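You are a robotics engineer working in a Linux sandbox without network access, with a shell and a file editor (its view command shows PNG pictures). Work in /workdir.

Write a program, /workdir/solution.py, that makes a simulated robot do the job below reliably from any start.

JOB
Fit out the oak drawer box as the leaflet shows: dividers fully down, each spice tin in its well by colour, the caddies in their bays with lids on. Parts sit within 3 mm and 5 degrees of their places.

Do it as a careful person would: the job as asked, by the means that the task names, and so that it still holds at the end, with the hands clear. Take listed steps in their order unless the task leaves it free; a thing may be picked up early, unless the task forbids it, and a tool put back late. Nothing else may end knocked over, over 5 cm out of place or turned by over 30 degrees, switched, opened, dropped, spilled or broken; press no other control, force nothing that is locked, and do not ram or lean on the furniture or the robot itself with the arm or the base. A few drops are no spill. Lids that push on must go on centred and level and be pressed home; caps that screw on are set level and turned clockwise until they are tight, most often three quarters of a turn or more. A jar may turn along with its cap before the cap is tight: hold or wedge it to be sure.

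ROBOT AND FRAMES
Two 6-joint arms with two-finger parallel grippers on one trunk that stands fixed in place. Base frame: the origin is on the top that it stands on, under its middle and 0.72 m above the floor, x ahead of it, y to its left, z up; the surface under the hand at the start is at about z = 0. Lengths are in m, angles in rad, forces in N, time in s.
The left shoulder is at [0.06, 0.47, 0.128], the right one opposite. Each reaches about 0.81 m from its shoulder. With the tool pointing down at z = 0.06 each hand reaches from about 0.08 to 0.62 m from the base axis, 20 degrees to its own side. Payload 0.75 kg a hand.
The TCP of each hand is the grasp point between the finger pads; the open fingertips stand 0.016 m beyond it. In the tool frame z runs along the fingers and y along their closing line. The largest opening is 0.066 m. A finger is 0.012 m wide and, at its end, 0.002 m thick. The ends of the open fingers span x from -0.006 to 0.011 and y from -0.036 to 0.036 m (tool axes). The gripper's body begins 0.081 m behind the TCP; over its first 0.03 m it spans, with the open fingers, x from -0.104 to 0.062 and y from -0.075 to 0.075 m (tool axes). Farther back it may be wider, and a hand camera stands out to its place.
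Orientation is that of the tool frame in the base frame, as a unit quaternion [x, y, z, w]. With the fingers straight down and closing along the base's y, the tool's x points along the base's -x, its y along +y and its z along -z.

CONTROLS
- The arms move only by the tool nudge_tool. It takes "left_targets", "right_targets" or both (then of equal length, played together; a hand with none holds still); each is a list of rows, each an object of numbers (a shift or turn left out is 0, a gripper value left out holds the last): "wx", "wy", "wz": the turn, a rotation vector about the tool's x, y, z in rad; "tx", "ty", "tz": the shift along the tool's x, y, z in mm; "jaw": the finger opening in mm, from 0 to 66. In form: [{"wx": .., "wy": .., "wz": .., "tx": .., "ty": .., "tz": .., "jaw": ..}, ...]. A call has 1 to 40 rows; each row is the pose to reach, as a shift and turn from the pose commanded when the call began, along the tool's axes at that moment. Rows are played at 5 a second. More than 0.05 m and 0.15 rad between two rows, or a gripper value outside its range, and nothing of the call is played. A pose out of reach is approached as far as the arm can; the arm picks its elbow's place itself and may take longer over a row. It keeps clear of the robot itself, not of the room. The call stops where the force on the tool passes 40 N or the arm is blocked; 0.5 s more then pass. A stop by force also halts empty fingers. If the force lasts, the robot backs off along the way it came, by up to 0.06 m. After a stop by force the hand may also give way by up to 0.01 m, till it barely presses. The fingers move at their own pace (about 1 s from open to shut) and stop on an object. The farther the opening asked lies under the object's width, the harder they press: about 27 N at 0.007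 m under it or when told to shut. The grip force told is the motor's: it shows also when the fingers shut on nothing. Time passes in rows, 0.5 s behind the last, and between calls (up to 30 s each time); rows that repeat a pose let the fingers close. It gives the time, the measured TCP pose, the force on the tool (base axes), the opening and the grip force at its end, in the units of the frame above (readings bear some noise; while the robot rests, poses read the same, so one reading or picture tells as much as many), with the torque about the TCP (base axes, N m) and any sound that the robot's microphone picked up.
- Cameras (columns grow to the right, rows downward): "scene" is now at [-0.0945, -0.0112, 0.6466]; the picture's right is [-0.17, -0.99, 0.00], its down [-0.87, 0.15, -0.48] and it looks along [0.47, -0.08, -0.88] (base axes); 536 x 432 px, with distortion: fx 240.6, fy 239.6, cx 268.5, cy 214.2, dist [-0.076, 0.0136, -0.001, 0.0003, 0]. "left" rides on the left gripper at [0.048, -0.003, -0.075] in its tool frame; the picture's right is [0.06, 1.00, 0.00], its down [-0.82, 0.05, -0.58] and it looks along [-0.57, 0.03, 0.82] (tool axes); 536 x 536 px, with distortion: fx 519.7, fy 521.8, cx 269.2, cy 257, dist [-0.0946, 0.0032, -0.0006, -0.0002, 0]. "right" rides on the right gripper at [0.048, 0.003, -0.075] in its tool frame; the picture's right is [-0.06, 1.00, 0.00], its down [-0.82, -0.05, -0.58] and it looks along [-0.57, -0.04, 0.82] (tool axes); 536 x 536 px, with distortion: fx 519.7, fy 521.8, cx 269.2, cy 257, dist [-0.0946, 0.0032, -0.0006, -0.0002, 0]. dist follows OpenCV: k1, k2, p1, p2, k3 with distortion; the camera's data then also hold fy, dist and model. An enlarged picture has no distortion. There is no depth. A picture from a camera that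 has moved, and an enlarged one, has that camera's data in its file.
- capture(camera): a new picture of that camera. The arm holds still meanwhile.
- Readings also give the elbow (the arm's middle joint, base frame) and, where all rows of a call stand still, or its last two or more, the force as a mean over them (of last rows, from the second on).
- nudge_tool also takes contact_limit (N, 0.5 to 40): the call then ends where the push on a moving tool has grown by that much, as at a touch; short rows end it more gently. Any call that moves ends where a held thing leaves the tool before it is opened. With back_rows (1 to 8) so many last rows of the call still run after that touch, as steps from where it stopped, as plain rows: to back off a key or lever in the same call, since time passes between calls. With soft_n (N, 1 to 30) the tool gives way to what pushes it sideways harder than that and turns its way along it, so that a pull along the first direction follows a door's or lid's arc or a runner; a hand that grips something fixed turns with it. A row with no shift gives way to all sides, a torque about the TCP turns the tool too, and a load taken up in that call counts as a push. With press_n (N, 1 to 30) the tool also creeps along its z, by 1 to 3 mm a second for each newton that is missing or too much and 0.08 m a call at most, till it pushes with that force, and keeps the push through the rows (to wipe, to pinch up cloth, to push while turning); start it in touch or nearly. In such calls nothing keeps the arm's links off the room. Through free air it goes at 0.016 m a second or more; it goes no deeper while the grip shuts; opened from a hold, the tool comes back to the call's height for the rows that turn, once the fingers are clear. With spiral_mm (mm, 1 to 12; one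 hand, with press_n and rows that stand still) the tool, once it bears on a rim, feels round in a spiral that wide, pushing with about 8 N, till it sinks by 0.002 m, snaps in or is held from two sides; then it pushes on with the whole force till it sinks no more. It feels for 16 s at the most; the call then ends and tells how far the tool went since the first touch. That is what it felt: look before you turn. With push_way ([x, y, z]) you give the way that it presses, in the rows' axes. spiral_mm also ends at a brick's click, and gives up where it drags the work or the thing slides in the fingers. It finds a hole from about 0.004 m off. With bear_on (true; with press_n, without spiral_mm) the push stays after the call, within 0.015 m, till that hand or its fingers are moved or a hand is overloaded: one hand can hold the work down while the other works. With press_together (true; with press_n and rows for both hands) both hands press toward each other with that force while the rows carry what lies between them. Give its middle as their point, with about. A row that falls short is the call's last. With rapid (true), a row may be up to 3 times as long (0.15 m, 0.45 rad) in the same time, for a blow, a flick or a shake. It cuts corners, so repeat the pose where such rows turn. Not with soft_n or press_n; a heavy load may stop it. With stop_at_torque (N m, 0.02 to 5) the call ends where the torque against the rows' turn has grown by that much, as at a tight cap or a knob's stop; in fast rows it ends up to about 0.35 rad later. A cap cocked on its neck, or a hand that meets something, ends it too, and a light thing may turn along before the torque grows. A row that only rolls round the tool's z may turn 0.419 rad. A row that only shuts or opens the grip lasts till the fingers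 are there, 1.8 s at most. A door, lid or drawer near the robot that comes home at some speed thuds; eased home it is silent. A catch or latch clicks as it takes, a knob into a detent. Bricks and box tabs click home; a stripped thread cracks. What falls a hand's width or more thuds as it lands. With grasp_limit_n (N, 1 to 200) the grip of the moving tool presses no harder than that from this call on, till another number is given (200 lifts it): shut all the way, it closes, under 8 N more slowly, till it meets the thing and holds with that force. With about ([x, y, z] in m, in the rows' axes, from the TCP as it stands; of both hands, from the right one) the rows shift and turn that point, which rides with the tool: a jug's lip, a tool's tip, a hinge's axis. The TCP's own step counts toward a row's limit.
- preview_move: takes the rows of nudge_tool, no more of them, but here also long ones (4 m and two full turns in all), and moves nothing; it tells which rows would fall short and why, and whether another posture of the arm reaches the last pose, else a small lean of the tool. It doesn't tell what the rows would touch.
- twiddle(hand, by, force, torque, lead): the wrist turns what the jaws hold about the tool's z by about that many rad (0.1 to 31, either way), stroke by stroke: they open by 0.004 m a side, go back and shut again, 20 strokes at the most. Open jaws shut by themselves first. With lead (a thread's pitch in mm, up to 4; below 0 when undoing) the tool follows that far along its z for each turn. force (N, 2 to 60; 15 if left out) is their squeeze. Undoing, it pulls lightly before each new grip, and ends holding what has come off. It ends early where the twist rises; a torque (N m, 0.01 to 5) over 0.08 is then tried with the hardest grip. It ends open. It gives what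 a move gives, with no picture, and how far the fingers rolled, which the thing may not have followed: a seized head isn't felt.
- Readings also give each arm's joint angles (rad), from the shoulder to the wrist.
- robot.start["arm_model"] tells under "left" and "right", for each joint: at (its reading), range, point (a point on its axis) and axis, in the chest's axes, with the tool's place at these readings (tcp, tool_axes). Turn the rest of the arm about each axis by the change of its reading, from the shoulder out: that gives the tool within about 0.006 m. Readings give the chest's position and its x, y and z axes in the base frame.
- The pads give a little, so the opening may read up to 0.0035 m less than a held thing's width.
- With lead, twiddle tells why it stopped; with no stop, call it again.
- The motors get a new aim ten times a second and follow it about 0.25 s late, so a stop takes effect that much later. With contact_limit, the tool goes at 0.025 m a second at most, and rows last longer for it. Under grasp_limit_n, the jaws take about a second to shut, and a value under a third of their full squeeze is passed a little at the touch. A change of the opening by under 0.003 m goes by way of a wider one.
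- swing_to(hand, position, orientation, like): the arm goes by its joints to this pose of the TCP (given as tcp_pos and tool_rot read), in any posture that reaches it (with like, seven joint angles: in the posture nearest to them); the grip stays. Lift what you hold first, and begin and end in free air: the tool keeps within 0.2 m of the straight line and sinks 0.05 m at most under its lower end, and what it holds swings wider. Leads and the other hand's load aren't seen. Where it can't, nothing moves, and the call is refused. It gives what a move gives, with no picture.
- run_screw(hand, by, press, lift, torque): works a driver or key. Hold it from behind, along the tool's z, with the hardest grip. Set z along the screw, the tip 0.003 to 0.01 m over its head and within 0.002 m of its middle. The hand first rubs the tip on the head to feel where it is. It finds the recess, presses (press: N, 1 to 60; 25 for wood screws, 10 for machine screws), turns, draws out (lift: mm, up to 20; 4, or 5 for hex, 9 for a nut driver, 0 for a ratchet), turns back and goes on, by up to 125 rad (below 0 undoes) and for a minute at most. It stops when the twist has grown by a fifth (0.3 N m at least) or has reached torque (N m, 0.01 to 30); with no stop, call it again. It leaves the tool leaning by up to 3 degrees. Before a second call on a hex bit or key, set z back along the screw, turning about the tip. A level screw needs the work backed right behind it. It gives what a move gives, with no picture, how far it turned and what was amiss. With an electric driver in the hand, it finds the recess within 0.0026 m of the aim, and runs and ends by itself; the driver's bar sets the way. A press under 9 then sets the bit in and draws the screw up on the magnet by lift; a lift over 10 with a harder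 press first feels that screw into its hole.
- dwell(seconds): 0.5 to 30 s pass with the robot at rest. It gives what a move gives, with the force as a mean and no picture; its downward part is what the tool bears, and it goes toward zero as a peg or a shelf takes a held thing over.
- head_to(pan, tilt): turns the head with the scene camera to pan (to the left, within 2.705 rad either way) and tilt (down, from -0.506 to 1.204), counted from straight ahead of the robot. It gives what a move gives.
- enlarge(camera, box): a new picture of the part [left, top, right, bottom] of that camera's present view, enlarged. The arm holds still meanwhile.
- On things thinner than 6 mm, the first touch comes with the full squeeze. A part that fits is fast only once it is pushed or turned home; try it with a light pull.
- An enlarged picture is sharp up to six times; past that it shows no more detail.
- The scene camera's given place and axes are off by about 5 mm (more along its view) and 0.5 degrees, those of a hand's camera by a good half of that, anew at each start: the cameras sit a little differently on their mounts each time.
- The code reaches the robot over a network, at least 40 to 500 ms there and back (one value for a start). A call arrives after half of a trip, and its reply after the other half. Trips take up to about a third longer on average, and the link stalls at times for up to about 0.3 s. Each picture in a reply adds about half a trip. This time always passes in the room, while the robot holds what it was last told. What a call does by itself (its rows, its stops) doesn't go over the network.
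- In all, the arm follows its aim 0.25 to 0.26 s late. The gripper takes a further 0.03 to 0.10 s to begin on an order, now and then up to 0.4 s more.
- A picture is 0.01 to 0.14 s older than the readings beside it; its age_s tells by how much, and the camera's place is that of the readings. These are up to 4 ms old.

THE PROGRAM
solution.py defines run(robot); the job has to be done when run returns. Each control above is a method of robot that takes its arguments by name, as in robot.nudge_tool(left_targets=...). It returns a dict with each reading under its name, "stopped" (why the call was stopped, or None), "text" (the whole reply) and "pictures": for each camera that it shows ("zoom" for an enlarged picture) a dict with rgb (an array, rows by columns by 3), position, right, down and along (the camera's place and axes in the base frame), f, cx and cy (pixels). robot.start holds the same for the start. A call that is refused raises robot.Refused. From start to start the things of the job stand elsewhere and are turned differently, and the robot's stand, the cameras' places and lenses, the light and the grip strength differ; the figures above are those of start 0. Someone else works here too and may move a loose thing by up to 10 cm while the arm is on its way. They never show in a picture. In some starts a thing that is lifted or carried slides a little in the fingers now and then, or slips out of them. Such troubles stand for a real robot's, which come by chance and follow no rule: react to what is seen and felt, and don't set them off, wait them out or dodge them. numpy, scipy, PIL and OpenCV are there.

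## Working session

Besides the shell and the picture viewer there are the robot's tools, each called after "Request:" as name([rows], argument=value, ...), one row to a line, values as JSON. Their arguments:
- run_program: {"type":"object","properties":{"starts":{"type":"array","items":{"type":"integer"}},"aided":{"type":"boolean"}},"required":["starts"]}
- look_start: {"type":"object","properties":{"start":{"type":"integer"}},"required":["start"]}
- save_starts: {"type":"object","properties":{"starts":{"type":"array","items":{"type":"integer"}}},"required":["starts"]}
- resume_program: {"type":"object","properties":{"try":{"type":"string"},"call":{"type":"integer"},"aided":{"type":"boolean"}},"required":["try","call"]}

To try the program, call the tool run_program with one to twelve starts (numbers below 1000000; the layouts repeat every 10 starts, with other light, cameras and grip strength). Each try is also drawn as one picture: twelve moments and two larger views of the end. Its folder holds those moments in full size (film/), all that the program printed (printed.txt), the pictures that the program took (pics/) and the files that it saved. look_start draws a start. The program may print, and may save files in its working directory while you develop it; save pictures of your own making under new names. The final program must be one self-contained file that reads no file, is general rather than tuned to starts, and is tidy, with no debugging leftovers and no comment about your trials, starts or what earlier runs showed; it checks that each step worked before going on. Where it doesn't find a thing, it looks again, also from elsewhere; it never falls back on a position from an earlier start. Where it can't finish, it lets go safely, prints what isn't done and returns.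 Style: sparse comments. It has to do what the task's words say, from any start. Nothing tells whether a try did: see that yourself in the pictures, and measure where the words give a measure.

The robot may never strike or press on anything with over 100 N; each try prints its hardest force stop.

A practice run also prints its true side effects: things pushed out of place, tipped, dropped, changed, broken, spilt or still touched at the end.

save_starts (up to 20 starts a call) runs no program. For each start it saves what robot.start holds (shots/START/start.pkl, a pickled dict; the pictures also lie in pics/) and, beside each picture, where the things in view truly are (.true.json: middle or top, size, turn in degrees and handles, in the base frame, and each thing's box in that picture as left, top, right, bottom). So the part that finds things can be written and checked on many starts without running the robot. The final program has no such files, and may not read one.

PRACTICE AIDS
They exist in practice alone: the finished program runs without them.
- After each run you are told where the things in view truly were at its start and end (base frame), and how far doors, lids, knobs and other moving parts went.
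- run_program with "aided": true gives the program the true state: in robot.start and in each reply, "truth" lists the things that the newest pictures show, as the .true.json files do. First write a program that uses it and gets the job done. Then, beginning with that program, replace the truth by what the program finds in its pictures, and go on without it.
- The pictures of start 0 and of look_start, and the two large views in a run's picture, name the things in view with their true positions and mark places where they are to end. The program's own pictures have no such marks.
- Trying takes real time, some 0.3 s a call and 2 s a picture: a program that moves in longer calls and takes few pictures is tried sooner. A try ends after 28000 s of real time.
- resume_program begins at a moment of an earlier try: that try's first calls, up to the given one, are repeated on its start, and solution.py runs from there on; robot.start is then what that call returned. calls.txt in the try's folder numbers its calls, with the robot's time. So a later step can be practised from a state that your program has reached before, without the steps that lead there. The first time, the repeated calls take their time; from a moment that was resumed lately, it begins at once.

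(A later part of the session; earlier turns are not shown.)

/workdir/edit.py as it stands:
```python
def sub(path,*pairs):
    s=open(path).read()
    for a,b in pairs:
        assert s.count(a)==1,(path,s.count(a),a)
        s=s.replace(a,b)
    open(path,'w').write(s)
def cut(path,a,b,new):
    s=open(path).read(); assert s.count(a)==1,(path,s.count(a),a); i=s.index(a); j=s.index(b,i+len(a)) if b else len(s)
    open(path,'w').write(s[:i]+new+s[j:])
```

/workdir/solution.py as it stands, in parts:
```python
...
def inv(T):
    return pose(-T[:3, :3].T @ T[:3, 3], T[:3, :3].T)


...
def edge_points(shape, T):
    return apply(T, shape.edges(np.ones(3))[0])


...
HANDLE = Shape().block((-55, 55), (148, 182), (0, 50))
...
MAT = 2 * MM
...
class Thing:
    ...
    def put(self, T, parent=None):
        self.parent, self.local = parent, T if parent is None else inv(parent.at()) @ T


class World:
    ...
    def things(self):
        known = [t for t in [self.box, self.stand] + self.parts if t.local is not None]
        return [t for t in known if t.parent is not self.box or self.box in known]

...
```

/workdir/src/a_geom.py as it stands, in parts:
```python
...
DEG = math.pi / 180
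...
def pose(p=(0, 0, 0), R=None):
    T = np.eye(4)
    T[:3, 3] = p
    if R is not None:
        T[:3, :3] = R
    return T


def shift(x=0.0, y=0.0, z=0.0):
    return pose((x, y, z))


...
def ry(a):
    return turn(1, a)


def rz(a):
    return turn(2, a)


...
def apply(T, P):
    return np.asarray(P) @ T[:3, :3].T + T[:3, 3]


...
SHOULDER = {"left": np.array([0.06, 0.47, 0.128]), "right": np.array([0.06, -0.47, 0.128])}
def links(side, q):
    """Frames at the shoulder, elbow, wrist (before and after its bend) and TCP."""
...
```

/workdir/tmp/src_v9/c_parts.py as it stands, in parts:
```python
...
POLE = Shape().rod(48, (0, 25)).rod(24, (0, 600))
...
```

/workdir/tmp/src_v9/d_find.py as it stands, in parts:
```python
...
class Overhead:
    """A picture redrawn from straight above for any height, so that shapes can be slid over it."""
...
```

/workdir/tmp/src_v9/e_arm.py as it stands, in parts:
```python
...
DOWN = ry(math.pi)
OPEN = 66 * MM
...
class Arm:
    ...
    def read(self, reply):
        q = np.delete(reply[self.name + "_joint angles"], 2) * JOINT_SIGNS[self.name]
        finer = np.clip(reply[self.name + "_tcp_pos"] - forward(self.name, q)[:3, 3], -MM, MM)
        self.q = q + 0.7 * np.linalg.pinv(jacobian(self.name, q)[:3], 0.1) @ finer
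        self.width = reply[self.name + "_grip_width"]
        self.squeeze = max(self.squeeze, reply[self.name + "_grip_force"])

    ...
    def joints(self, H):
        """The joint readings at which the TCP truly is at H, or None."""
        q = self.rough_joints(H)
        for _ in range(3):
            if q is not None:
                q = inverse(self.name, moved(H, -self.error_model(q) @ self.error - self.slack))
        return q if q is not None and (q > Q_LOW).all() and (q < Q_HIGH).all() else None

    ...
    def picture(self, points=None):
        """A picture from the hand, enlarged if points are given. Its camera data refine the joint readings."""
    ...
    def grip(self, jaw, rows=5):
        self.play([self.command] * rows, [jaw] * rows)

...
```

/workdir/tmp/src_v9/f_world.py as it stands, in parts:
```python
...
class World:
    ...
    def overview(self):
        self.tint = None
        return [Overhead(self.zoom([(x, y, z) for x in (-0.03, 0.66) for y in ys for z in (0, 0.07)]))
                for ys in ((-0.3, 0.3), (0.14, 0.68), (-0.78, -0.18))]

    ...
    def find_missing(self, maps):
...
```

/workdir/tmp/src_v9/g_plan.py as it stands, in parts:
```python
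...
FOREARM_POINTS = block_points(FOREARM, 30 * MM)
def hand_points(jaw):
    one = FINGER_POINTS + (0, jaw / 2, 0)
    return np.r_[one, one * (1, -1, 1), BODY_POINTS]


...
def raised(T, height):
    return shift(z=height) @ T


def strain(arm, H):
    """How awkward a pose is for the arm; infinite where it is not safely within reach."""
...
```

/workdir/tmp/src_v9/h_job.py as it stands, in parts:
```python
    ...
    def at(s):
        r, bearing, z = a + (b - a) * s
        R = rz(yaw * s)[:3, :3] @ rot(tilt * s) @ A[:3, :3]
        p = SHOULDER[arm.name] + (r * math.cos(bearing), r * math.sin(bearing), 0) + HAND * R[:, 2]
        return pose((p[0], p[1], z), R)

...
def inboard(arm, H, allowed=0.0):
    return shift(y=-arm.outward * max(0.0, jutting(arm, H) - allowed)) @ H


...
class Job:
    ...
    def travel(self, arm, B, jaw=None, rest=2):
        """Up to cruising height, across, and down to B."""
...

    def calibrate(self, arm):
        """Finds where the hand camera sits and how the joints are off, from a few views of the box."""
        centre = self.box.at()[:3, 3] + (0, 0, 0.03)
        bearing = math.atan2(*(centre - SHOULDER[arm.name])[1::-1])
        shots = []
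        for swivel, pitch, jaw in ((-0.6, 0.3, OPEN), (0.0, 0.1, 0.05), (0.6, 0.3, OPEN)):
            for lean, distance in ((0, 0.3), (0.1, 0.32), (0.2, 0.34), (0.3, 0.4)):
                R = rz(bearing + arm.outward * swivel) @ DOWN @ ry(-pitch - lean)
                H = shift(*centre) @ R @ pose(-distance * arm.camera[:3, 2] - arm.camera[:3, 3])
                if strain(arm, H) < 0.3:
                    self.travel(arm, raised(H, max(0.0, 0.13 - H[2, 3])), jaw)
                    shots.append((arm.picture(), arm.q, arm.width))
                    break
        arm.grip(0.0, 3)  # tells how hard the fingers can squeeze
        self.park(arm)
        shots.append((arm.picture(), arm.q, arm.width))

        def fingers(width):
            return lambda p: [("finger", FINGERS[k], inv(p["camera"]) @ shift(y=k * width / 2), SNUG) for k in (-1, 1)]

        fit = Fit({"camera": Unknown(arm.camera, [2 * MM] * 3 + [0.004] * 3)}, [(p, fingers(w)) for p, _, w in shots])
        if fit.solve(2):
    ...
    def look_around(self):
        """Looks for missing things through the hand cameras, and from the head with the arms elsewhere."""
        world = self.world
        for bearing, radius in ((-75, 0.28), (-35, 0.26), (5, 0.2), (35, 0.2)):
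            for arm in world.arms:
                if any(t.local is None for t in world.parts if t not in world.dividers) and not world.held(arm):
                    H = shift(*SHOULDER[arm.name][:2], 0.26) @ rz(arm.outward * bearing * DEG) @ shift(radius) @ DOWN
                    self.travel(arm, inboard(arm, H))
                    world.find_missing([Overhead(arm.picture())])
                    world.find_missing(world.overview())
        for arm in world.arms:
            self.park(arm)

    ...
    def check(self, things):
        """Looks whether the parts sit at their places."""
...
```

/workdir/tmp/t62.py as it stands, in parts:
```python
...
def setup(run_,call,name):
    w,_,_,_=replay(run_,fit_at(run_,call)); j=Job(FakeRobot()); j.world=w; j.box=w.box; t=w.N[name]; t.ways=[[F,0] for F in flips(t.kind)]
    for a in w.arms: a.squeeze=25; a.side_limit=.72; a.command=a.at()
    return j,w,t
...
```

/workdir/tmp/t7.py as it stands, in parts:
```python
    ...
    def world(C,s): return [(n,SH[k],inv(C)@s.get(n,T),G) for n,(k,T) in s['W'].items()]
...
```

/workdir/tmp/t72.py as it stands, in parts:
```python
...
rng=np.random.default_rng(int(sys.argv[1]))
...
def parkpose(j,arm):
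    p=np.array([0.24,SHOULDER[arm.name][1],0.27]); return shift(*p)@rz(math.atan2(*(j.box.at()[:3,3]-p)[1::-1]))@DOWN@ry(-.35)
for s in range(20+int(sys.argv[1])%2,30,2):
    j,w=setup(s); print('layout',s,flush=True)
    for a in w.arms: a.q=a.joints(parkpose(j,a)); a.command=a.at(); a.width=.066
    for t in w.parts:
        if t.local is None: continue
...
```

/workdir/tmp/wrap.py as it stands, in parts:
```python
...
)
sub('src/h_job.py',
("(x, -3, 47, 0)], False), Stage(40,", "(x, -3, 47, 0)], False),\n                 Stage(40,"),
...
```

```bash
cd /workdir && export OMP_NUM_THREADS=1 && cat tmp/t70.py | head -40; python - <<'EOF'
from edit import sub,cut
cut('src/h_job.py','    def calibrate(self, arm):','        arm.grip(0.0, 3)  # tells',
'''    def vantage(self, arm, swivel, pitch):
        """An easy pose from which the hand camera faces the box, or None."""
        centre = self.box.at()[:3, 3] + (0, 0, 0.03)
        bearing = math.atan2(*(centre - SHOULDER[arm.name])[1::-1])
        for lean, distance in ((0, 0.3), (0.1, 0.32), (0.2, 0.34), (0.3, 0.4)):
            for angle in (swivel, swivel / 2):
                R = rz(bearing + arm.outward * angle) @ DOWN @ ry(-pitch - lean)
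                H = shift(*centre) @ R @ pose(-distance * arm.camera[:3, 2] - arm.camera[:3, 3])
                H = raised(H, max(0.0, 0.13 - H[2, 3]))
                if strain(arm, H) < 0.3 and POLE.distance(apply(H, hand_points(OPEN))).min() > 0.03:
                    return H
        return None

    def visit(self, arm, H, jaw=None):
        """Goes to a viewpoint and tells whether the arm got there."""
        try:
            self.travel(arm, H, jaw)
        except Trouble as trouble:
            print(f"{arm.name} arm: {trouble}")
            return False
        return True

    def calibrate(self, arm):
        """Finds where the hand camera sits and how the joints are off, from a few views of the box."""
        shots = []
        for swivel, pitch, jaw in ((-0.6, 0.3, OPEN), (0.0, 0.1, 0.05), (0.6, 0.3, OPEN)):
            H = self.vantage(arm, swivel, pitch)
            if H is not None and self.visit(arm, H, jaw):
                shots.append((arm.picture(), arm.q, arm.width))
''')
sub('src/h_job.py',('''                    self.travel(arm, inboard(arm, H))
                    world.find_missing([Overhead(arm.picture())])
                    world.find_missing(world.overview())
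''','''                    if self.visit(arm, inboard(arm, H)):
                        world.find_missing([Overhead(arm.picture())])
                        world.find_missing(world.overview())
'''))
EOF
./build.sh
cat > tmp/t79.py <<'EOF'
src=open('/workdir/tmp/t72.py').read()
exec(src[:src.index('for s in range(20+')])
for s in range(20,30):
    j,w=setup(s); print('layout',s,[round(a.side_limit,3) for a in w.arms],flush=True)
    for a in w.arms: a.q=a.joints(shift(.2,.517*a.outward,.26)@DOWN); a.command=a.at(); a.width=.066
    for a in w.arms:
        out=[]
        for sw,p in ((-.6,.3),(0,.1),(.6,.3)):
            H=j.vantage(a,sw,p)
            if H is None: out.append('none'); continue
            check(j,a,H,f'cal {sw}'); a.q=a.joints(H); a.command=a.at()
            out.append(f"{np.rint(H[:3,3]*1e3)} {POLE.distance(apply(H,hand_points(OPEN))).min()*1e3:.0f}/{POLE.distance(apply(links(a.name,a.q)[1],FOREARM_POINTS)).min()*1e3:.0f}")
        check(j,a,parkpose(j,a),'park'); a.q=a.joints(parkpose(j,a)); a.command=a.at()
        print('  ',a.name,' | '.join(out))
    for bearing, radius in ((-75, 0.28), (-35, 0.26), (5, 0.2), (35, 0.2)):
        for a in w.arms:
            H=inboard(a,shift(*SHOULDER[a.name][:2], 0.26) @ rz(a.outward * bearing * DEG) @ shift(radius) @ DOWN)
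            check(j,a,H,f'look {bearing}')
            if a.joints(H) is not None: a.q=a.joints(H); a.command=a.at()
EOF
timeout 550 python tmp/t79.py 0
```

```text
__name__='x'; exec(open('/workdir/tmp/t51.py').read())
def pole_room(arm,H,held):
    q=arm.joints(H)
    if q is None: return (np.nan,)*3
    a=POLE.distance(apply(H,hand_points(.05))).min()
    b=POLE.distance(apply(H@held.local,held.shape.edges(np.ones(3))[0])).min() if held else 1
    c=POLE.distance(apply(links(arm.name,q)[1],FOREARM_POINTS)).min()
    return a,b,c
def trace(j,arm,B,every=2):
    out=[]; old=arm.follow; arm.follow=lambda path,*a,**k: out.extend(path)
    j.travel(arm,B); del arm.follow
    return out
def case(run_,call,name,ways):
    w,_,_,_=replay(run_,fit_at(run_,call)); j=Job(FakeRobot()); j.world=w; j.box=w.box; t=w.N[name]
    if ways: t.ways=[[F,0] for F in flips(t.kind)]
    for a in w.arms: a.squeeze=27; a.side_limit=.72; a.command=a.at()
    P=Planner(w,t).plan(j.open_goals(t)); arm,g=P.first; print(gs(P.first),P.cost,None if P.stop is None else P.stop[:3,3])
    arm.q=arm.joints(t.at()@g.T); t.parent,t.local,t.grasp=arm,inv(g.T),g
    B=raised(P.stop,.025)@g.T if P.stop is not None else raised(P.goal[0].at()@P.goal[1]@g.T,.072)
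    for i,H in enumerate(trace(j,arm,B)):
        r=np.array(pole_room(arm,H,t))*1e3
        if r.min()<60: print(i+1,np.rint(H[:3,3]*1e3),np.rint(r))
if len(sys.argv)>1 and sys.argv[1]=='a':
  case('031_start138',665,'caddy 3',0)
  case('031_start131',393,'white tin',1)
2553 solution.py
layout 20 [0.65, np.float64(0.752)]
   left [351.  46. 159.] 260/294 | [264.   3. 190.] 159/192 | [180. -41. 159.] 71/78
   right [ 312. -291.  158.] 339/398 | [ 237. -229.  189.] 230/281 | [ 166. -167.  158.] 123/160
layout 21 [0.65, np.float64(0.693)]
   left [288.  47. 159.] 205/260 | [196.  15. 190.] 94/143 | [143.  18. 159.] 32/74
   right [ 258. -286.  158.] 287/382 | [ 174. -239.  189.] 199/250 | [  93. -190.  158.] 113/176
layout 22 [0.65, 0.65]
   left [303. 153. 159.] 257/321 | [216. 110. 190.] 143/193 | [132.  66. 159.] 34/71
   right [ 299. -184.  158.] 264/335 | [ 213. -139.  189.] 154/205 | [130. -93. 158.] 49/91
layout 23 [0.65, np.float64(0.664)]
   left [331. 138. 159.] 274/327 | [246.  91. 190.] 161/212 | [164.  43. 159.] 62/79
   right [ 322. -201.  158.] 296/355 | [ 239. -149.  189.] 183/233 | [161. -97. 158.] 75/107
layout 24 [0.65, np.float64(0.701)]
   left [343.  10. 159.] 248/275 | [254. -30. 190.] 152/175 | [168. -70. 159.] 70/64
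   right [ 292. -326.  158.] 347/410 | [ 219. -263.  189.] 242/294 | [ 149. -199.  158.] 139/181
layout 25 [0.65, np.float64(0.709)]
   left [323.  88. 159.] 247/298 | [235.  46. 190.] 136/186 | [150.   4. 159.] 46/54
   right [ 299. -250.  158.] 300/374 | [ 218. -197.  189.] 194/245 | [ 140. -143.  158.] 91/134
layout 26 [0.65, np.float64(0.688)]
   left [284.  44. 159.] 200/257 | [192.  13. 190.] 89/139 | [ 66. 117. 138.] 64/160
   right [ 254. -289.  158.] 285/382 | none | [  88. -194.  158.] 114/181
layout 27 [0.65, np.float64(0.71)]
   left [335.  71. 159.] 252/297 | [248.  29. 190.] 145/189 | [164. -14. 159.] 54/66
   right [ 306. -267.  158.] 317/385 | [ 227. -210.  189.] 209/260 | [ 152. -152.  158.] 104/145
layout 28 [0.65, np.float64(0.752)]
   left [366.  71. 159.] 280/312 | [281.  24. 190.] 178/212 | [200. -24. 159.] 89/97
   right [ 334. -267.  158.] 345/392 | [ 260. -204.  189.] 231/281 | [ 189. -142.  158.] 123/151
layout 29 [0.65, 0.65]
   left [286. 154. 159.] 238/312 | [197. 114. 190.] 128/179 | [144. 113. 159.] 84/135
   right [ 283. -181.  158.] 246/326 | [ 195. -140.  189.] 140/192 | [110. -98. 158.] 42/91
```

```bash
cd /workdir && export OMP_NUM_THREADS=1 && rm -rf tmp/src_v10 && cp -r src tmp/src_v10 && cp solution.py tmp/solution_v10.py && cat tmp/t51.py | head -40; cat > tmp/t80.py <<'EOF'
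src=open('/workdir/tmp/t72.py').read()
a,b=src.split("    for a in w.arms: a.q=a.joints(parkpose(j,a)); a.command=a.at(); a.width=.066\n")
a=a.replace("for s in range(20+int(sys.argv[1])%2,30,2):","for s in range(20,30):")
mid='''    B0=w.box.at()
    for _ in range(400):
        yaw=rng.choice([-90,0,90,180])+rng.uniform(-13,13)
        T=shift(rng.uniform(.26,.36),apply(B0,(0,.025,0))[1]+rng.uniform(-.03,.03),MAT)@rz(yaw*DEG)@shift(y=-.025)
        P=np.concatenate([edge_points(t.shape,t.at())[::3] for t in w.things() if t is not w.box]); P[:,2]=.004
        if min(S.distance(apply(inv(T),P)).min() for S in (w.box.shape,HANDLE))>.008: w.box.put(T); print('  box',np.rint(apply(T,(0,.025,0))*1e3),round(yaw),flush=True); break
    for a in w.arms: a.q=a.joints(shift(.2,.517*a.outward,.26)@DOWN); a.command=a.at(); a.width=.066
    for a in w.arms:
        for sw,p in ((-.6,.3),(0,.1),(.6,.3)):
            H=j.vantage(a,sw,p)
            if H is None: print('   no view',a.name,sw); continue
            check(j,a,H,f'cal {sw}'); a.q=a.joints(H); a.command=a.at()
        check(j,a,parkpose(j,a),'park'); a.q=a.joints(parkpose(j,a)); a.command=a.at()
'''
exec(a+mid+b)
EOF
(MOVE=0.25 nice python tmp/t80.py 5; MOVE=0.25 nice python tmp/t80.py 6) > tmp/t80.out 2>&1 &
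sleep 1
```

```text
src=open('/workdir/tmp/t45.py').read(); exec(src[:src.index('for s in range(20+')].replace('int(sys.argv[1])','0'))
def walk(j,t,n=5):
    w=j.world; line_=''; t0=time.time()
    for _ in range(n):
        try:
            P=Planner(w,t).plan(j.open_goals(t)); arm,g=P.first
            if t.parent is not arm:
                line_+=dry(j,arm,before_grip(t.at(),g,.075)); arm.q=arm.joints(t.at()@g.T); t.origin=t.at(); line_+=' '+gs(P.first)+('right' if not np.allclose(g.give,np.eye(4)) else ''); g=copy.copy(g); g.T=g.T@g.give; t.parent,t.local,t.grasp=arm,inv(g.T),g
            if P.meeting is not None:
                line_+=dry(j,arm,P.meeting@g.T); arm,g=P.last; line_+='>'+gs(P.last)+dry(j,arm,homeward(arm,P.meeting@g.T@shift(z=-.05),.12)); arm.q=arm.joints(P.meeting@g.T); t.parent,t.local,t.grasp=arm,inv(g.T),g
            line_+=f"/{P.cost:.0f}"
            if P.stop is not None: line_+=dry(j,arm,P.stop@g.T)+('U' if upright(P.stop) else 'S'); t.put(P.stop); t.stops+=1
            if P.goal is not None: line_+=dry(j,arm,raised(P.goal[0].at()@P.goal[1]@g.T,.07))+' OK'; break
        except Stuck as e:
            try: a,H,(pt,way,dep)=Planner(w,t).stroking(Planner(w,t).drags()); t.put(pose(way)@t.at()); line_+=(' drag' if dep else ' push')+str(np.rint(way[:2]*1e3))
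            except Stuck as e: line_+=' FAIL '+str(e); break
        except Trouble as e: line_+=' FAIL '+str(e)[:12]; break
    return line_+f' {time.time()-t0:.0f}s'
def fit_at(run,call):
    import re
    return max(int(m.group(2)) for l in open(f'runs/{run}/log.txt') for m in [re.match(r' *(\d+) +fit (\d+)',l)] if m and int(m.group(1))<=call)
if __name__=='__main__':
  for r,call,name in [(96,72,'dark divider'),(96,91,'dark divider'),(98,78,'dark divider'),(98,102,'dark divider'),(93,281,'cross divider 2'),(93,326,'cross divider 2'),(94,164,'twin divider'),(94,196,'twin divider'),(97,71,'dark divider')][int(sys.argv[1])::2]:
    run_=f'025_start{r}'; w,_,_,_=replay(run_,fit_at(run_,call)); j=Job(FakeRobot()); j.world=w; j.box=w.box; t=w.N[name]; t.ways=[[F,0] for F in flips(t.kind)]
    for a in w.arms: a.squeeze=25; a.side_limit=.72; a.command=a.at()
    print(r,call,np.round(t.at()[2,:3],2),walk(j,t),flush=True)
```

Request:
run_program(starts=[420,421,422,423,424,425,426,427,428,429])

```text
start 420: the program ran to its end; ended at 1342 s after 691 calls; force stops 0; side effects: none; picture: runs/035_start420/film.png
truly, at the start (base frame, m): oak drawer box middle [0.354, -0.122, 0.039], turned -89.0 degrees; dark grooved divider middle [0.355, 0.095, 0.026], turned -90.0 degrees; twin slot divider middle [0.355, 0.135, 0.026], turned 0.0 degrees; cross divider middle [0.355, 0.215, 0.026], turned -90.0 degrees; cross divider middle [0.355, 0.175, 0.026], turned -90.0 degrees; dark spice rack middle [0.357, -0.325, 0.011], turned -93.0 degrees; red paprika tin middle [0.45, -0.404, 0.03], turned 2.0 degrees; yellow turmeric tin middle [0.333, -0.6, 0.03], turned -66.0 degrees; green oregano tin middle [0.296, -0.406, 0.03], turned -74.0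 degrees; white salt tin middle [0.341, -0.494, 0.03], turned -102.0 degrees; black pepper tin middle [0.17, -0.37, 0.03], turned 48.0 degrees; oak caddy middle [0.242, 0.369, 0.027], turned -13.0 degrees; caddy lid middle [0.444, -0.494, 0.013], turned -30.0 degrees; oak caddy middle [0.566, 0.234, 0.027], turned 29.0 degrees; caddy lid middle [0.464, -0.672, 0.013], turned -179.0 degrees; oak caddy middle [0.537, 0.418, 0.027], turned 115.0 degrees
truly, at the end (base frame, m): oak drawer box middle [0.354, -0.122, 0.039], turned -89.0 degrees; dark grooved divider middle [0.33, -0.189, 0.03], turned -89.0 degrees; twin slot divider middle [0.351, -0.088, 0.03], turned -89.0 degrees; cross divider middle [0.329, -0.122, 0.03], turned -89.0 degrees; cross divider middle [0.328, -0.055, 0.03], turned -89.0 degrees; dark spice rack middle [0.331, -0.221, 0.021], turned -89.0 degrees; red paprika tin middle [0.239, -0.224, 0.04], turned 17.0 degrees; yellow turmeric tin middle [0.285, -0.222, 0.04], turned 100.0 degrees; green oregano tin middle [0.331, -0.222, 0.04], turned -133.0 degrees; white salt tin middle [0.377, -0.221, 0.04], turned -145.0 degrees; black pepper tin middle [0.422, -0.221, 0.04], turned 34.0 degrees; oak caddy middle [0.403, -0.153, 0.037], turned -89.0 degrees; caddy lid middle [0.401, -0.021, 0.071], turned 91.0 degrees; oak caddy middle [0.401, -0.021, 0.037], turned 91.0 degrees; caddy lid middle [0.402, -0.086, 0.071], turned 91.0 degrees; oak caddy middle [0.402, -0.086, 0.037], turned -89.0 degrees
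white tin: stopped in row 9 (right hand): the held thing left the tool
caddy 2: stopped in row 11 (right hand): the held thing left the tool
The drawer box is fitted out.

start 421: the program ran to its end; ended at 1209 s after 632 calls; force stops 0; side effects: none; picture: runs/035_start421/film.png
truly, at the start (base frame, m): oak drawer box middle [0.271, -0.119, 0.039], turned -96.0 degrees; dark grooved divider middle [0.355, 0.095, 0.026], turned -90.0 degrees; twin slot divider middle [0.355, 0.135, 0.026], turned 0.0 degrees; cross divider middle [0.355, 0.215, 0.026], turned -90.0 degrees; cross divider middle [0.355, 0.175, 0.026], turned -90.0 degrees; dark spice rack middle [0.306, -0.348, 0.011], turned -89.0 degrees; red paprika tin middle [0.486, -0.405, 0.03], turned -108.0 degrees; yellow turmeric tin middle [0.238, -0.501, 0.03], turned 2.0 degrees; green oregano tin middle [0.412, -0.439, 0.03], turned -97.0 degrees; white salt tin middle [0.335, -0.496, 0.03], turned -2.0 degrees; black pepper tin middle [0.274, -0.438, 0.03], turned -89.0 degrees; caddy lid middle [0.441, -0.51, 0.013], turned -92.0 degrees; oak caddy middle [0.445, 0.344, 0.027], turned 125.0 degrees; caddy lid middle [0.381, -0.612, 0.013], turned -108.0 degrees; oak caddy middle [0.258, 0.414, 0.027], turned 14.0 degrees; caddy lid middle [0.262, -0.606, 0.013], turned -26.0 degrees
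truly, at the end (base frame, m): oak drawer box middle [0.271, -0.119, 0.039], turned -96.0 degrees; dark grooved divider middle [0.239, -0.182, 0.03], turned -96.0 degrees; twin slot divider middle [0.273, -0.086, 0.03], turned -96.0 degrees; cross divider middle [0.246, -0.117, 0.03], turned -96.0 degrees; cross divider middle [0.253, -0.051, 0.03], turned -96.0 degrees; dark spice rack middle [0.236, -0.215, 0.021], turned -97.0 degrees; red paprika tin middle [0.144, -0.206, 0.04], turned -84.0 degrees; yellow turmeric tin middle [0.19, -0.209, 0.04], turned 145.0 degrees; green oregano tin middle [0.236, -0.216, 0.04], turned 32.0 degrees; white salt tin middle [0.281, -0.221, 0.04], turned 140.0 degrees; black pepper tin middle [0.327, -0.226, 0.04], turned 41.0 degrees; oak caddy middle [0.33, -0.024, 0.037], turned -96.0 degrees; caddy lid middle [0.33, -0.024, 0.071], turned -96.0 degrees; oak caddy middle [0.322, -0.092, 0.037], turned 84.0 degrees; caddy lid middle [0.323, -0.092, 0.071], turned -96.0 degrees; oak caddy middle [0.315, -0.157, 0.037], turned 84.0 degrees
The drawer box is fitted out.

start 422: the program ran to its end; ended at 1028 s after 582 calls; force stops 0; side effects: none; picture: runs/035_start422/film.png
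truly, at the start (base frame, m): oak drawer box middle [0.306, -0.014, 0.039], turned -87.0 degrees; dark grooved divider middle [0.355, 0.195, 0.026], turned -90.0 degrees; twin slot divider middle [0.355, 0.235, 0.026], turned 0.0 degrees; cross divider middle [0.355, 0.315, 0.026], turned -90.0 degrees; cross divider middle [0.355, 0.275, 0.026], turned -90.0 degrees; dark spice rack middle [0.323, -0.23, 0.011], turned -86.0 degrees; red paprika tin middle [0.457, -0.334, 0.03], turned -89.0 degrees; yellow turmeric tin middle [0.201, -0.401, 0.03], turned -61.0 degrees; green oregano tin middle [0.323, -0.321, 0.03], turned 0.0 degrees; white salt tin middle [0.313, -0.425, 0.03], turned -40.0 degrees; black pepper tin middle [0.141, -0.246, 0.03], turned 84.0 degrees; oak caddy middle [0.361, 0.409, 0.027], turned -59.0 degrees; caddy lid middle [0.424, -0.44, 0.013], turned -94.0 degrees; oak caddy middle [0.573, 0.256, 0.027], turned 166.0 degrees; caddy lid middle [0.35, -0.563, 0.013], turned -54.0 degrees; oak caddy middle [0.468, 0.433, 0.027], turned -167.0 degrees
truly, at the end (base frame, m): oak drawer box middle [0.306, -0.014, 0.039], turned -87.0 degrees; dark grooved divider middle [0.285, -0.081, 0.03], turned -87.0 degrees; twin slot divider middle [0.302, 0.02, 0.03], turned -87.0 degrees; cross divider middle [0.28, -0.016, 0.03], turned -87.0 degrees; cross divider middle [0.276, 0.051, 0.03], turned -87.0 degrees; dark spice rack middle [0.287, -0.113, 0.021], turned -87.0 degrees; red paprika tin middle [0.196, -0.119, 0.04], turned -71.0 degrees; yellow turmeric tin middle [0.241, -0.117, 0.04], turned 63.0 degrees; green oregano tin middle [0.286, -0.114, 0.04], turned 108.0 degrees; white salt tin middle [0.333, -0.112, 0.04], turned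 82.0 degrees; black pepper tin middle [0.378, -0.108, 0.04], turned 148.0 degrees; oak caddy middle [0.356, -0.045, 0.037], turned 94.0 degrees; caddy lid middle [0.347, 0.09, 0.071], turned -86.0 degrees; oak caddy middle [0.347, 0.089, 0.037], turned 94.0 degrees; caddy lid middle [0.352, 0.023, 0.071], turned 94.0 degrees; oak caddy middle [0.351, 0.022, 0.037], turned -87.0 degrees
yellow tin: it is not where it was
The drawer box is fitted out.

start 423: the program ran to its end; ended at 1070 s after 571 calls; force stops 0; side effects: none; picture: runs/035_start423/film.png
truly, at the start (base frame, m): oak drawer box middle [0.342, -0.033, 0.039], turned -92.0 degrees; dark grooved divider middle [0.355, 0.195, 0.026], turned -90.0 degrees; twin slot divider middle [0.355, 0.235, 0.026], turned 0.0 degrees; cross divider middle [0.355, 0.315, 0.026], turned -90.0 degrees; cross divider middle [0.355, 0.275, 0.026], turned -90.0 degrees; dark spice rack middle [0.342, -0.234, 0.011], turned -90.0 degrees; red paprika tin middle [0.477, -0.386, 0.03], turned -110.0 degrees; yellow turmeric tin middle [0.228, -0.407, 0.03], turned 117.0 degrees; green oregano tin middle [0.407, -0.343, 0.03], turned 69.0 degrees; white salt tin middle [0.385, -0.441, 0.03], turned 127.0 degrees; black pepper tin middle [0.309, -0.345, 0.03], turned -121.0 degrees; oak caddy middle [0.349, 0.39, 0.027], turned 136.0 degrees; caddy lid middle [0.466, -0.478, 0.013], turned 168.0 degrees; oak caddy middle [0.235, 0.512, 0.027], turned 178.0 degrees; caddy lid middle [0.484, -0.584, 0.013], turned 87.0 degrees; caddy lid middle [0.273, -0.506, 0.013], turned 126.0 degrees
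truly, at the end (base frame, m): oak drawer box middle [0.342, -0.033, 0.039], turned -92.0 degrees; dark grooved divider middle [0.315, -0.098, 0.03], turned -92.0 degrees; twin slot divider middle [0.342, 0.001, 0.03], turned -92.0 degrees; cross divider middle [0.318, -0.031, 0.03], turned -92.0 degrees; cross divider middle [0.32, 0.035, 0.03], turned -92.0 degrees; dark spice rack middle [0.314, -0.131, 0.021], turned -92.0 degrees; red paprika tin middle [0.222, -0.128, 0.04], turned -96.0 degrees; yellow turmeric tin middle [0.268, -0.13, 0.04], turned -126.0 degrees; green oregano tin middle [0.315, -0.131, 0.04], turned -172.0 degrees; white salt tin middle [0.36, -0.132, 0.04], turned -100.0 degrees; black pepper tin middle [0.405, -0.135, 0.04], turned -123.0 degrees; oak caddy middle [0.389, -0.067, 0.037], turned -92.0 degrees; caddy lid middle [0.389, -0.068, 0.071], turned -92.0 degrees; oak caddy middle [0.392, 0.0, 0.037], turned 88.0 degrees; caddy lid middle [0.391, 0.0, 0.071], turned -92.0 degrees; oak caddy middle [0.394, 0.066, 0.037], turned 88.0 degrees
caddy 3: stopped in row 11 (left hand): the held thing left the tool
The drawer box is fitted out.

start 424: the program ran to its end; ended at 1238 s after 638 calls; force stops 0; side effects: none; picture: runs/035_start424/film.png
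truly, at the start (base frame, m): oak drawer box middle [0.314, -0.133, 0.039], turned -1.0 degrees; dark grooved divider middle [0.355, 0.095, 0.026], turned -90.0 degrees; twin slot divider middle [0.355, 0.135, 0.026], turned 0.0 degrees; cross divider middle [0.355, 0.215, 0.026], turned -90.0 degrees; cross divider middle [0.355, 0.175, 0.026], turned -90.0 degrees; dark spice rack middle [0.355, -0.335, 0.011], turned -90.0 degrees; red paprika tin middle [0.394, -0.416, 0.03], turned -173.0 degrees; yellow turmeric tin middle [0.117, -0.355, 0.03], turned -90.0 degrees; green oregano tin middle [0.228, -0.444, 0.03], turned 81.0 degrees; white salt tin middle [0.302, -0.556, 0.03], turned 68.0 degrees; black pepper tin middle [0.187, -0.376, 0.03], turned -43.0 degrees; oak caddy middle [0.56, 0.291, 0.027], turned -136.0 degrees; caddy lid middle [0.448, -0.486, 0.013], turned -86.0 degrees; oak caddy middle [0.406, 0.321, 0.027], turned 55.0 degrees; caddy lid middle [0.438, -0.621, 0.013], turned -91.0 degrees; oak caddy middle [0.203, 0.381, 0.027], turned 146.0 degrees
truly, at the end (base frame, m): oak drawer box middle [0.314, -0.133, 0.039], turned -1.0 degrees; dark grooved divider middle [0.38, -0.16, 0.03], turned -1.0 degrees; twin slot divider middle [0.28, -0.134, 0.03], turned -1.0 degrees; cross divider middle [0.313, -0.159, 0.03], turned -1.0 degrees; cross divider middle [0.247, -0.157, 0.03], turned -1.0 degrees; dark spice rack middle [0.414, -0.16, 0.021], turned 179.0 degrees; red paprika tin middle [0.411, -0.252, 0.04], turned 110.0 degrees; yellow turmeric tin middle [0.412, -0.205, 0.04], turned 133.0 degrees; green oregano tin middle [0.413, -0.161, 0.04], turned 19.0 degrees; white salt tin middle [0.415, -0.114, 0.04], turned 126.0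 degrees; black pepper tin middle [0.416, -0.068, 0.04], turned 136.0 degrees; oak caddy middle [0.282, -0.085, 0.037], turned 179.0 degrees; caddy lid middle [0.349, -0.085, 0.071], turned -1.0 degrees; oak caddy middle [0.216, -0.085, 0.037], turned 179.0 degrees; caddy lid middle [0.282, -0.084, 0.071], turned 179.0 degrees; oak caddy middle [0.349, -0.085, 0.037], turned 179.0 degrees
The drawer box is fitted out.

start 425: the program ran to its end; ended at 1196 s after 618 calls; force stops 0; side effects: none; picture: runs/035_start425/film.png
truly, at the start (base frame, m): oak drawer box middle [0.302, -0.105, 0.039], turned -170.0 degrees; dark grooved divider middle [0.355, 0.095, 0.026], turned -90.0 degrees; twin slot divider middle [0.355, 0.135, 0.026], turned 0.0 degrees; cross divider middle [0.355, 0.215, 0.026], turned -90.0 degrees; cross divider middle [0.355, 0.175, 0.026], turned -90.0 degrees; dark spice rack middle [0.35, -0.344, 0.011], turned -93.0 degrees; red paprika tin middle [0.468, -0.417, 0.03], turned -93.0 degrees; yellow turmeric tin middle [0.266, -0.548, 0.03], turned 158.0 degrees; green oregano tin middle [0.374, -0.424, 0.03], turned -86.0 degrees; white salt tin middle [0.301, -0.459, 0.03], turned 88.0 degrees; black pepper tin middle [0.102, -0.349, 0.03], turned 144.0 degrees; oak caddy middle [0.53, 0.43, 0.027], turned 40.0 degrees; caddy lid middle [0.424, -0.513, 0.013], turned -82.0 degrees; oak caddy middle [0.491, 0.308, 0.027], turned -68.0 degrees; caddy lid middle [0.458, -0.629, 0.013], turned 165.0 degrees; oak caddy middle [0.219, 0.342, 0.027], turned 70.0 degrees
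truly, at the end (base frame, m): oak drawer box middle [0.302, -0.105, 0.039], turned -170.0 degrees; dark grooved divider middle [0.233, -0.092, 0.03], turned -170.0 degrees; twin slot divider middle [0.335, -0.097, 0.03], turned -170.0 degrees; cross divider middle [0.364, -0.069, 0.03], turned -170.0 degrees; cross divider middle [0.298, -0.08, 0.03], turned -170.0 degrees; dark spice rack middle [0.201, -0.096, 0.021], turned -170.0 degrees; red paprika tin middle [0.184, -0.006, 0.04], turned 22.0 degrees; yellow turmeric tin middle [0.192, -0.052, 0.04], turned -132.0 degrees; green oregano tin middle [0.201, -0.097, 0.04], turned -46.0 degrees; white salt tin middle [0.209, -0.141, 0.04], turned 143.0 degrees; black pepper tin middle [0.216, -0.187, 0.04], turned 125.0 degrees; oak caddy middle [0.41, -0.134, 0.037], turned -170.0 degrees; caddy lid middle [0.345, -0.146, 0.071], turned 10.0 degrees; oak caddy middle [0.278, -0.157, 0.037], turned -170.0 degrees; caddy lid middle [0.411, -0.134, 0.071], turned -170.0 degrees; oak caddy middle [0.345, -0.146, 0.037], turned -170.0 degrees
The drawer box is fitted out.

start 426: the program ran to its end; ended at 2175 s after 1128 calls; force stops 0; side effects: none; picture: runs/035_start426/film.png
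truly, at the start (base frame, m): oak drawer box middle [0.265, -0.12, 0.039], turned -90.0 degrees; dark grooved divider middle [0.255, 0.095, 0.026], turned -90.0 degrees; twin slot divider middle [0.255, 0.135, 0.026], turned 0.0 degrees; cross divider middle [0.255, 0.215, 0.026], turned -90.0 degrees; cross divider middle [0.255, 0.175, 0.026], turned -90.0 degrees; dark spice rack middle [0.18, -0.324, 0.011], turned -94.0 degrees; red paprika tin middle [0.368, -0.344, 0.03], turned -88.0 degrees; yellow turmeric tin middle [0.191, -0.516, 0.03], turned 123.0 degrees; green oregano tin middle [0.21, -0.42, 0.03], turned 9.0 degrees; white salt tin middle [0.273, -0.557, 0.03], turned 149.0 degrees; black pepper tin middle [0.018, -0.315, 0.03], turned 109.0 degrees; oak caddy middle [0.059, 0.246, 0.027], turned -118.0 degrees; caddy lid middle [0.305, -0.436, 0.013], turned -59.0 degrees; oak caddy middle [0.44, 0.315, 0.027], turned -66.0 degrees; caddy lid middle [0.37, -0.608, 0.013], turned -158.0 degrees; oak caddy middle [0.27, 0.29, 0.027], turned 119.0 degrees
truly, at the end (base frame, m): oak drawer box middle [0.266, -0.12, 0.039], turned -90.0 degrees; dark grooved divider middle [0.24, -0.186, 0.03], turned -90.0 degrees; twin slot divider middle [0.264, -0.086, 0.03], turned -90.0 degrees; cross divider middle [0.241, -0.119, 0.03], turned -90.0 degrees; cross divider middle [0.241, -0.054, 0.03], turned -90.0 degrees; dark spice rack middle [0.241, -0.218, 0.021], turned -90.0 degrees; red paprika tin middle [0.149, -0.219, 0.04], turned -88.0 degrees; yellow turmeric tin middle [0.195, -0.218, 0.04], turned -87.0 degrees; green oregano tin middle [0.241, -0.218, 0.04], turned 114.0 degrees; white salt tin middle [0.287, -0.218, 0.04], turned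 121.0 degrees; black pepper tin middle [0.331, -0.219, 0.04], turned 34.0 degrees; oak caddy middle [0.314, -0.152, 0.037], turned -90.0 degrees; caddy lid middle [0.314, -0.018, 0.071], turned -90.0 degrees; oak caddy middle [0.314, -0.019, 0.037], turned -90.0 degrees; caddy lid middle [0.314, -0.151, 0.071], turned -90.0 degrees; oak caddy middle [0.314, -0.086, 0.037], turned -89.0 degrees
dark divider: it did not go in
dark divider: it did not go in
dark divider: it did not go in
dark divider: it did not go in
dark divider: it did not go in
The drawer box is fitted out.

start 427: the program ran to its end; ended at 1156 s after 565 calls; force stops 0; side effects: none; picture: runs/035_start427/film.png
truly, at the start (base frame, m): oak drawer box middle [0.337, -0.098, 0.039], turned -92.0 degrees; dark grooved divider middle [0.355, 0.095, 0.026], turned -90.0 degrees; twin slot divider middle [0.355, 0.135, 0.026], turned 0.0 degrees; cross divider middle [0.355, 0.215, 0.026], turned -90.0 degrees; cross divider middle [0.355, 0.175, 0.026], turned -90.0 degrees; dark spice rack middle [0.299, -0.311, 0.012], turned -88.0 degrees; red paprika tin middle [0.46, -0.352, 0.03], turned -119.0 degrees; yellow turmeric tin middle [0.217, -0.517, 0.03], turned -23.0 degrees; green oregano tin middle [0.386, -0.387, 0.03], turned -72.0 degrees; white salt tin middle [0.358, -0.478, 0.03], turned -145.0 degrees; black pepper tin middle [0.289, -0.492, 0.03], turned 109.0 degrees; oak caddy middle [0.288, 0.284, 0.027], turned -103.0 degrees; caddy lid middle [0.467, -0.48, 0.013], turned -74.0 degrees; oak caddy middle [0.541, 0.353, 0.027], turned 19.0 degrees; caddy lid middle [0.316, -0.63, 0.013], turned -168.0 degrees; oak caddy middle [0.309, 0.445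, 0.027], turned 31.0 degrees
truly, at the end (base frame, m): oak drawer box middle [0.337, -0.098, 0.039], turned -92.0 degrees; dark grooved divider middle [0.309, -0.163, 0.03], turned -93.0 degrees; twin slot divider middle [0.337, -0.065, 0.03], turned -92.0 degrees; cross divider middle [0.312, -0.098, 0.03], turned -92.0 degrees; cross divider middle [0.314, -0.031, 0.03], turned -92.0 degrees; dark spice rack middle [0.308, -0.196, 0.021], turned -92.0 degrees; red paprika tin middle [0.216, -0.193, 0.04], turned -107.0 degrees; yellow turmeric tin middle [0.262, -0.194, 0.04], turned 124.0 degrees; green oregano tin middle [0.308, -0.196, 0.04], turned 45.0 degrees; white salt tin middle [0.353, -0.198, 0.04], turned -13.0 degrees; black pepper tin middle [0.4, -0.201, 0.04], turned -120.0 degrees; oak caddy middle [0.39, 0.0, 0.037], turned 88.0 degrees; caddy lid middle [0.386, -0.067, 0.071], turned -92.0 degrees; oak caddy middle [0.386, -0.068, 0.037], turned -92.0 degrees; caddy lid middle [0.384, -0.133, 0.071], turned -92.0 degrees; oak caddy middle [0.384, -0.133, 0.037], turned -93.0 degrees
caddy 3: it is not where it was
The drawer box is fitted out.

start 428: the program ran to its end; ended at 1316 s after 606 calls; force stops 0; side effects: none; picture: runs/035_start428/film.png
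truly, at the start (base frame, m): oak drawer box middle [0.35, -0.123, 0.039], turned 174.0 degrees; dark grooved divider middle [0.355, 0.095, 0.026], turned -90.0 degrees; twin slot divider middle [0.355, 0.135, 0.026], turned 0.0 degrees; cross divider middle [0.355, 0.215, 0.026], turned -90.0 degrees; cross divider middle [0.355, 0.175, 0.026], turned -90.0 degrees; dark spice rack middle [0.347, -0.35, 0.011], turned -88.0 degrees; red paprika tin middle [0.443, -0.422, 0.03], turned -104.0 degrees; yellow turmeric tin middle [0.162, -0.36, 0.03], turned -43.0 degrees; green oregano tin middle [0.368, -0.456, 0.03], turned -85.0 degrees; white salt tin middle [0.327, -0.565, 0.03], turned 139.0 degrees; black pepper tin middle [0.249, -0.481, 0.03], turned 9.0 degrees; oak caddy middle [0.085, 0.297, 0.027], turned 6.0 degrees; caddy lid middle [0.424, -0.549, 0.013], turned 158.0 degrees; oak caddy middle [0.597, 0.25, 0.027], turned 44.0 degrees; caddy lid middle [0.452, -0.672, 0.013], turned 155.0 degrees; oak caddy middle [0.455, 0.315, 0.027], turned 5.0 degrees
truly, at the end (base frame, m): oak drawer box middle [0.349, -0.123, 0.039], turned 174.0 degrees; dark grooved divider middle [0.285, -0.091, 0.03], turned 174.0 degrees; twin slot divider middle [0.383, -0.124, 0.03], turned 174.0 degrees; cross divider middle [0.418, -0.104, 0.03], turned 174.0 degrees; cross divider middle [0.351, -0.098, 0.03], turned 174.0 degrees; dark spice rack middle [0.253, -0.088, 0.021], turned 174.0 degrees; red paprika tin middle [0.262, 0.005, 0.04], turned 11.0 degrees; yellow turmeric tin middle [0.258, -0.041, 0.04], turned -49.0 degrees; green oregano tin middle [0.253, -0.088, 0.04], turned -45.0 degrees; white salt tin middle [0.248, -0.133, 0.04], turned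 -152.0 degrees; black pepper tin middle [0.243, -0.18, 0.04], turned 64.0 degrees; oak caddy middle [0.312, -0.166, 0.037], turned 174.0 degrees; caddy lid middle [0.444, -0.18, 0.071], turned 174.0 degrees; oak caddy middle [0.379, -0.173, 0.037], turned -6.0 degrees; caddy lid middle [0.379, -0.173, 0.071], turned 174.0 degrees; oak caddy middle [0.444, -0.18, 0.037], turned 174.0 degrees
The drawer box is fitted out.

start 429: the program ran to its end; ended at 1048 s after 573 calls; force stops 0; side effects: none; picture: runs/035_start429/film.png
truly, at the start (base frame, m): oak drawer box middle [0.282, -0.008, 0.039], turned -77.0 degrees; dark grooved divider middle [0.355, 0.195, 0.026], turned -90.0 degrees; twin slot divider middle [0.355, 0.235, 0.026], turned 0.0 degrees; cross divider middle [0.355, 0.315, 0.026], turned -90.0 degrees; cross divider middle [0.355, 0.275, 0.026], turned -90.0 degrees; dark spice rack middle [0.231, -0.243, 0.011], turned -87.0 degrees; red paprika tin middle [0.427, -0.317, 0.03], turned 14.0 degrees; yellow turmeric tin middle [0.221, -0.328, 0.03], turned 180.0 degrees; green oregano tin middle [0.359, -0.364, 0.03], turned -95.0 degrees; white salt tin middle [0.259, -0.402, 0.03], turned -87.0 degrees; black pepper tin middle [0.281, -0.329, 0.03], turned -92.0 degrees; oak caddy middle [0.479, 0.551, 0.027], turned 1.0 degrees; caddy lid middle [0.466, -0.419, 0.013], turned -89.0 degrees; oak caddy middle [0.558, -0.025, 0.027], turned -46.0 degrees; caddy lid middle [0.343, -0.547, 0.013], turned -137.0 degrees; oak caddy middle [0.251, 0.523, 0.027], turned 177.0 degrees
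truly, at the end (base frame, m): oak drawer box middle [0.282, -0.008, 0.039], turned -77.0 degrees; dark grooved divider middle [0.273, -0.079, 0.03], turned -77.0 degrees; twin slot divider middle [0.273, 0.024, 0.03], turned -77.0 degrees; cross divider middle [0.258, -0.014, 0.03], turned -77.0 degrees; cross divider middle [0.243, 0.051, 0.03], turned -77.0 degrees; dark spice rack middle [0.281, -0.111, 0.021], turned -77.0 degrees; red paprika tin middle [0.192, -0.133, 0.04], turned 31.0 degrees; yellow turmeric tin middle [0.236, -0.121, 0.04], turned -76.0 degrees; green oregano tin middle [0.281, -0.112, 0.04], turned 38.0 degrees; white salt tin middle [0.326, -0.1, 0.04], turned 47.0 degrees; black pepper tin middle [0.37, -0.09, 0.04], turned 116.0 degrees; oak caddy middle [0.321, 0.036, 0.037], turned 103.0 degrees; caddy lid middle [0.336, -0.029, 0.071], turned -76.0 degrees; oak caddy middle [0.337, -0.029, 0.037], turned -77.0 degrees; caddy lid middle [0.321, 0.036, 0.071], turned -77.0 degrees; oak caddy middle [0.306, 0.1, 0.037], turned 103.0 degrees
The drawer box is fitted out.
```

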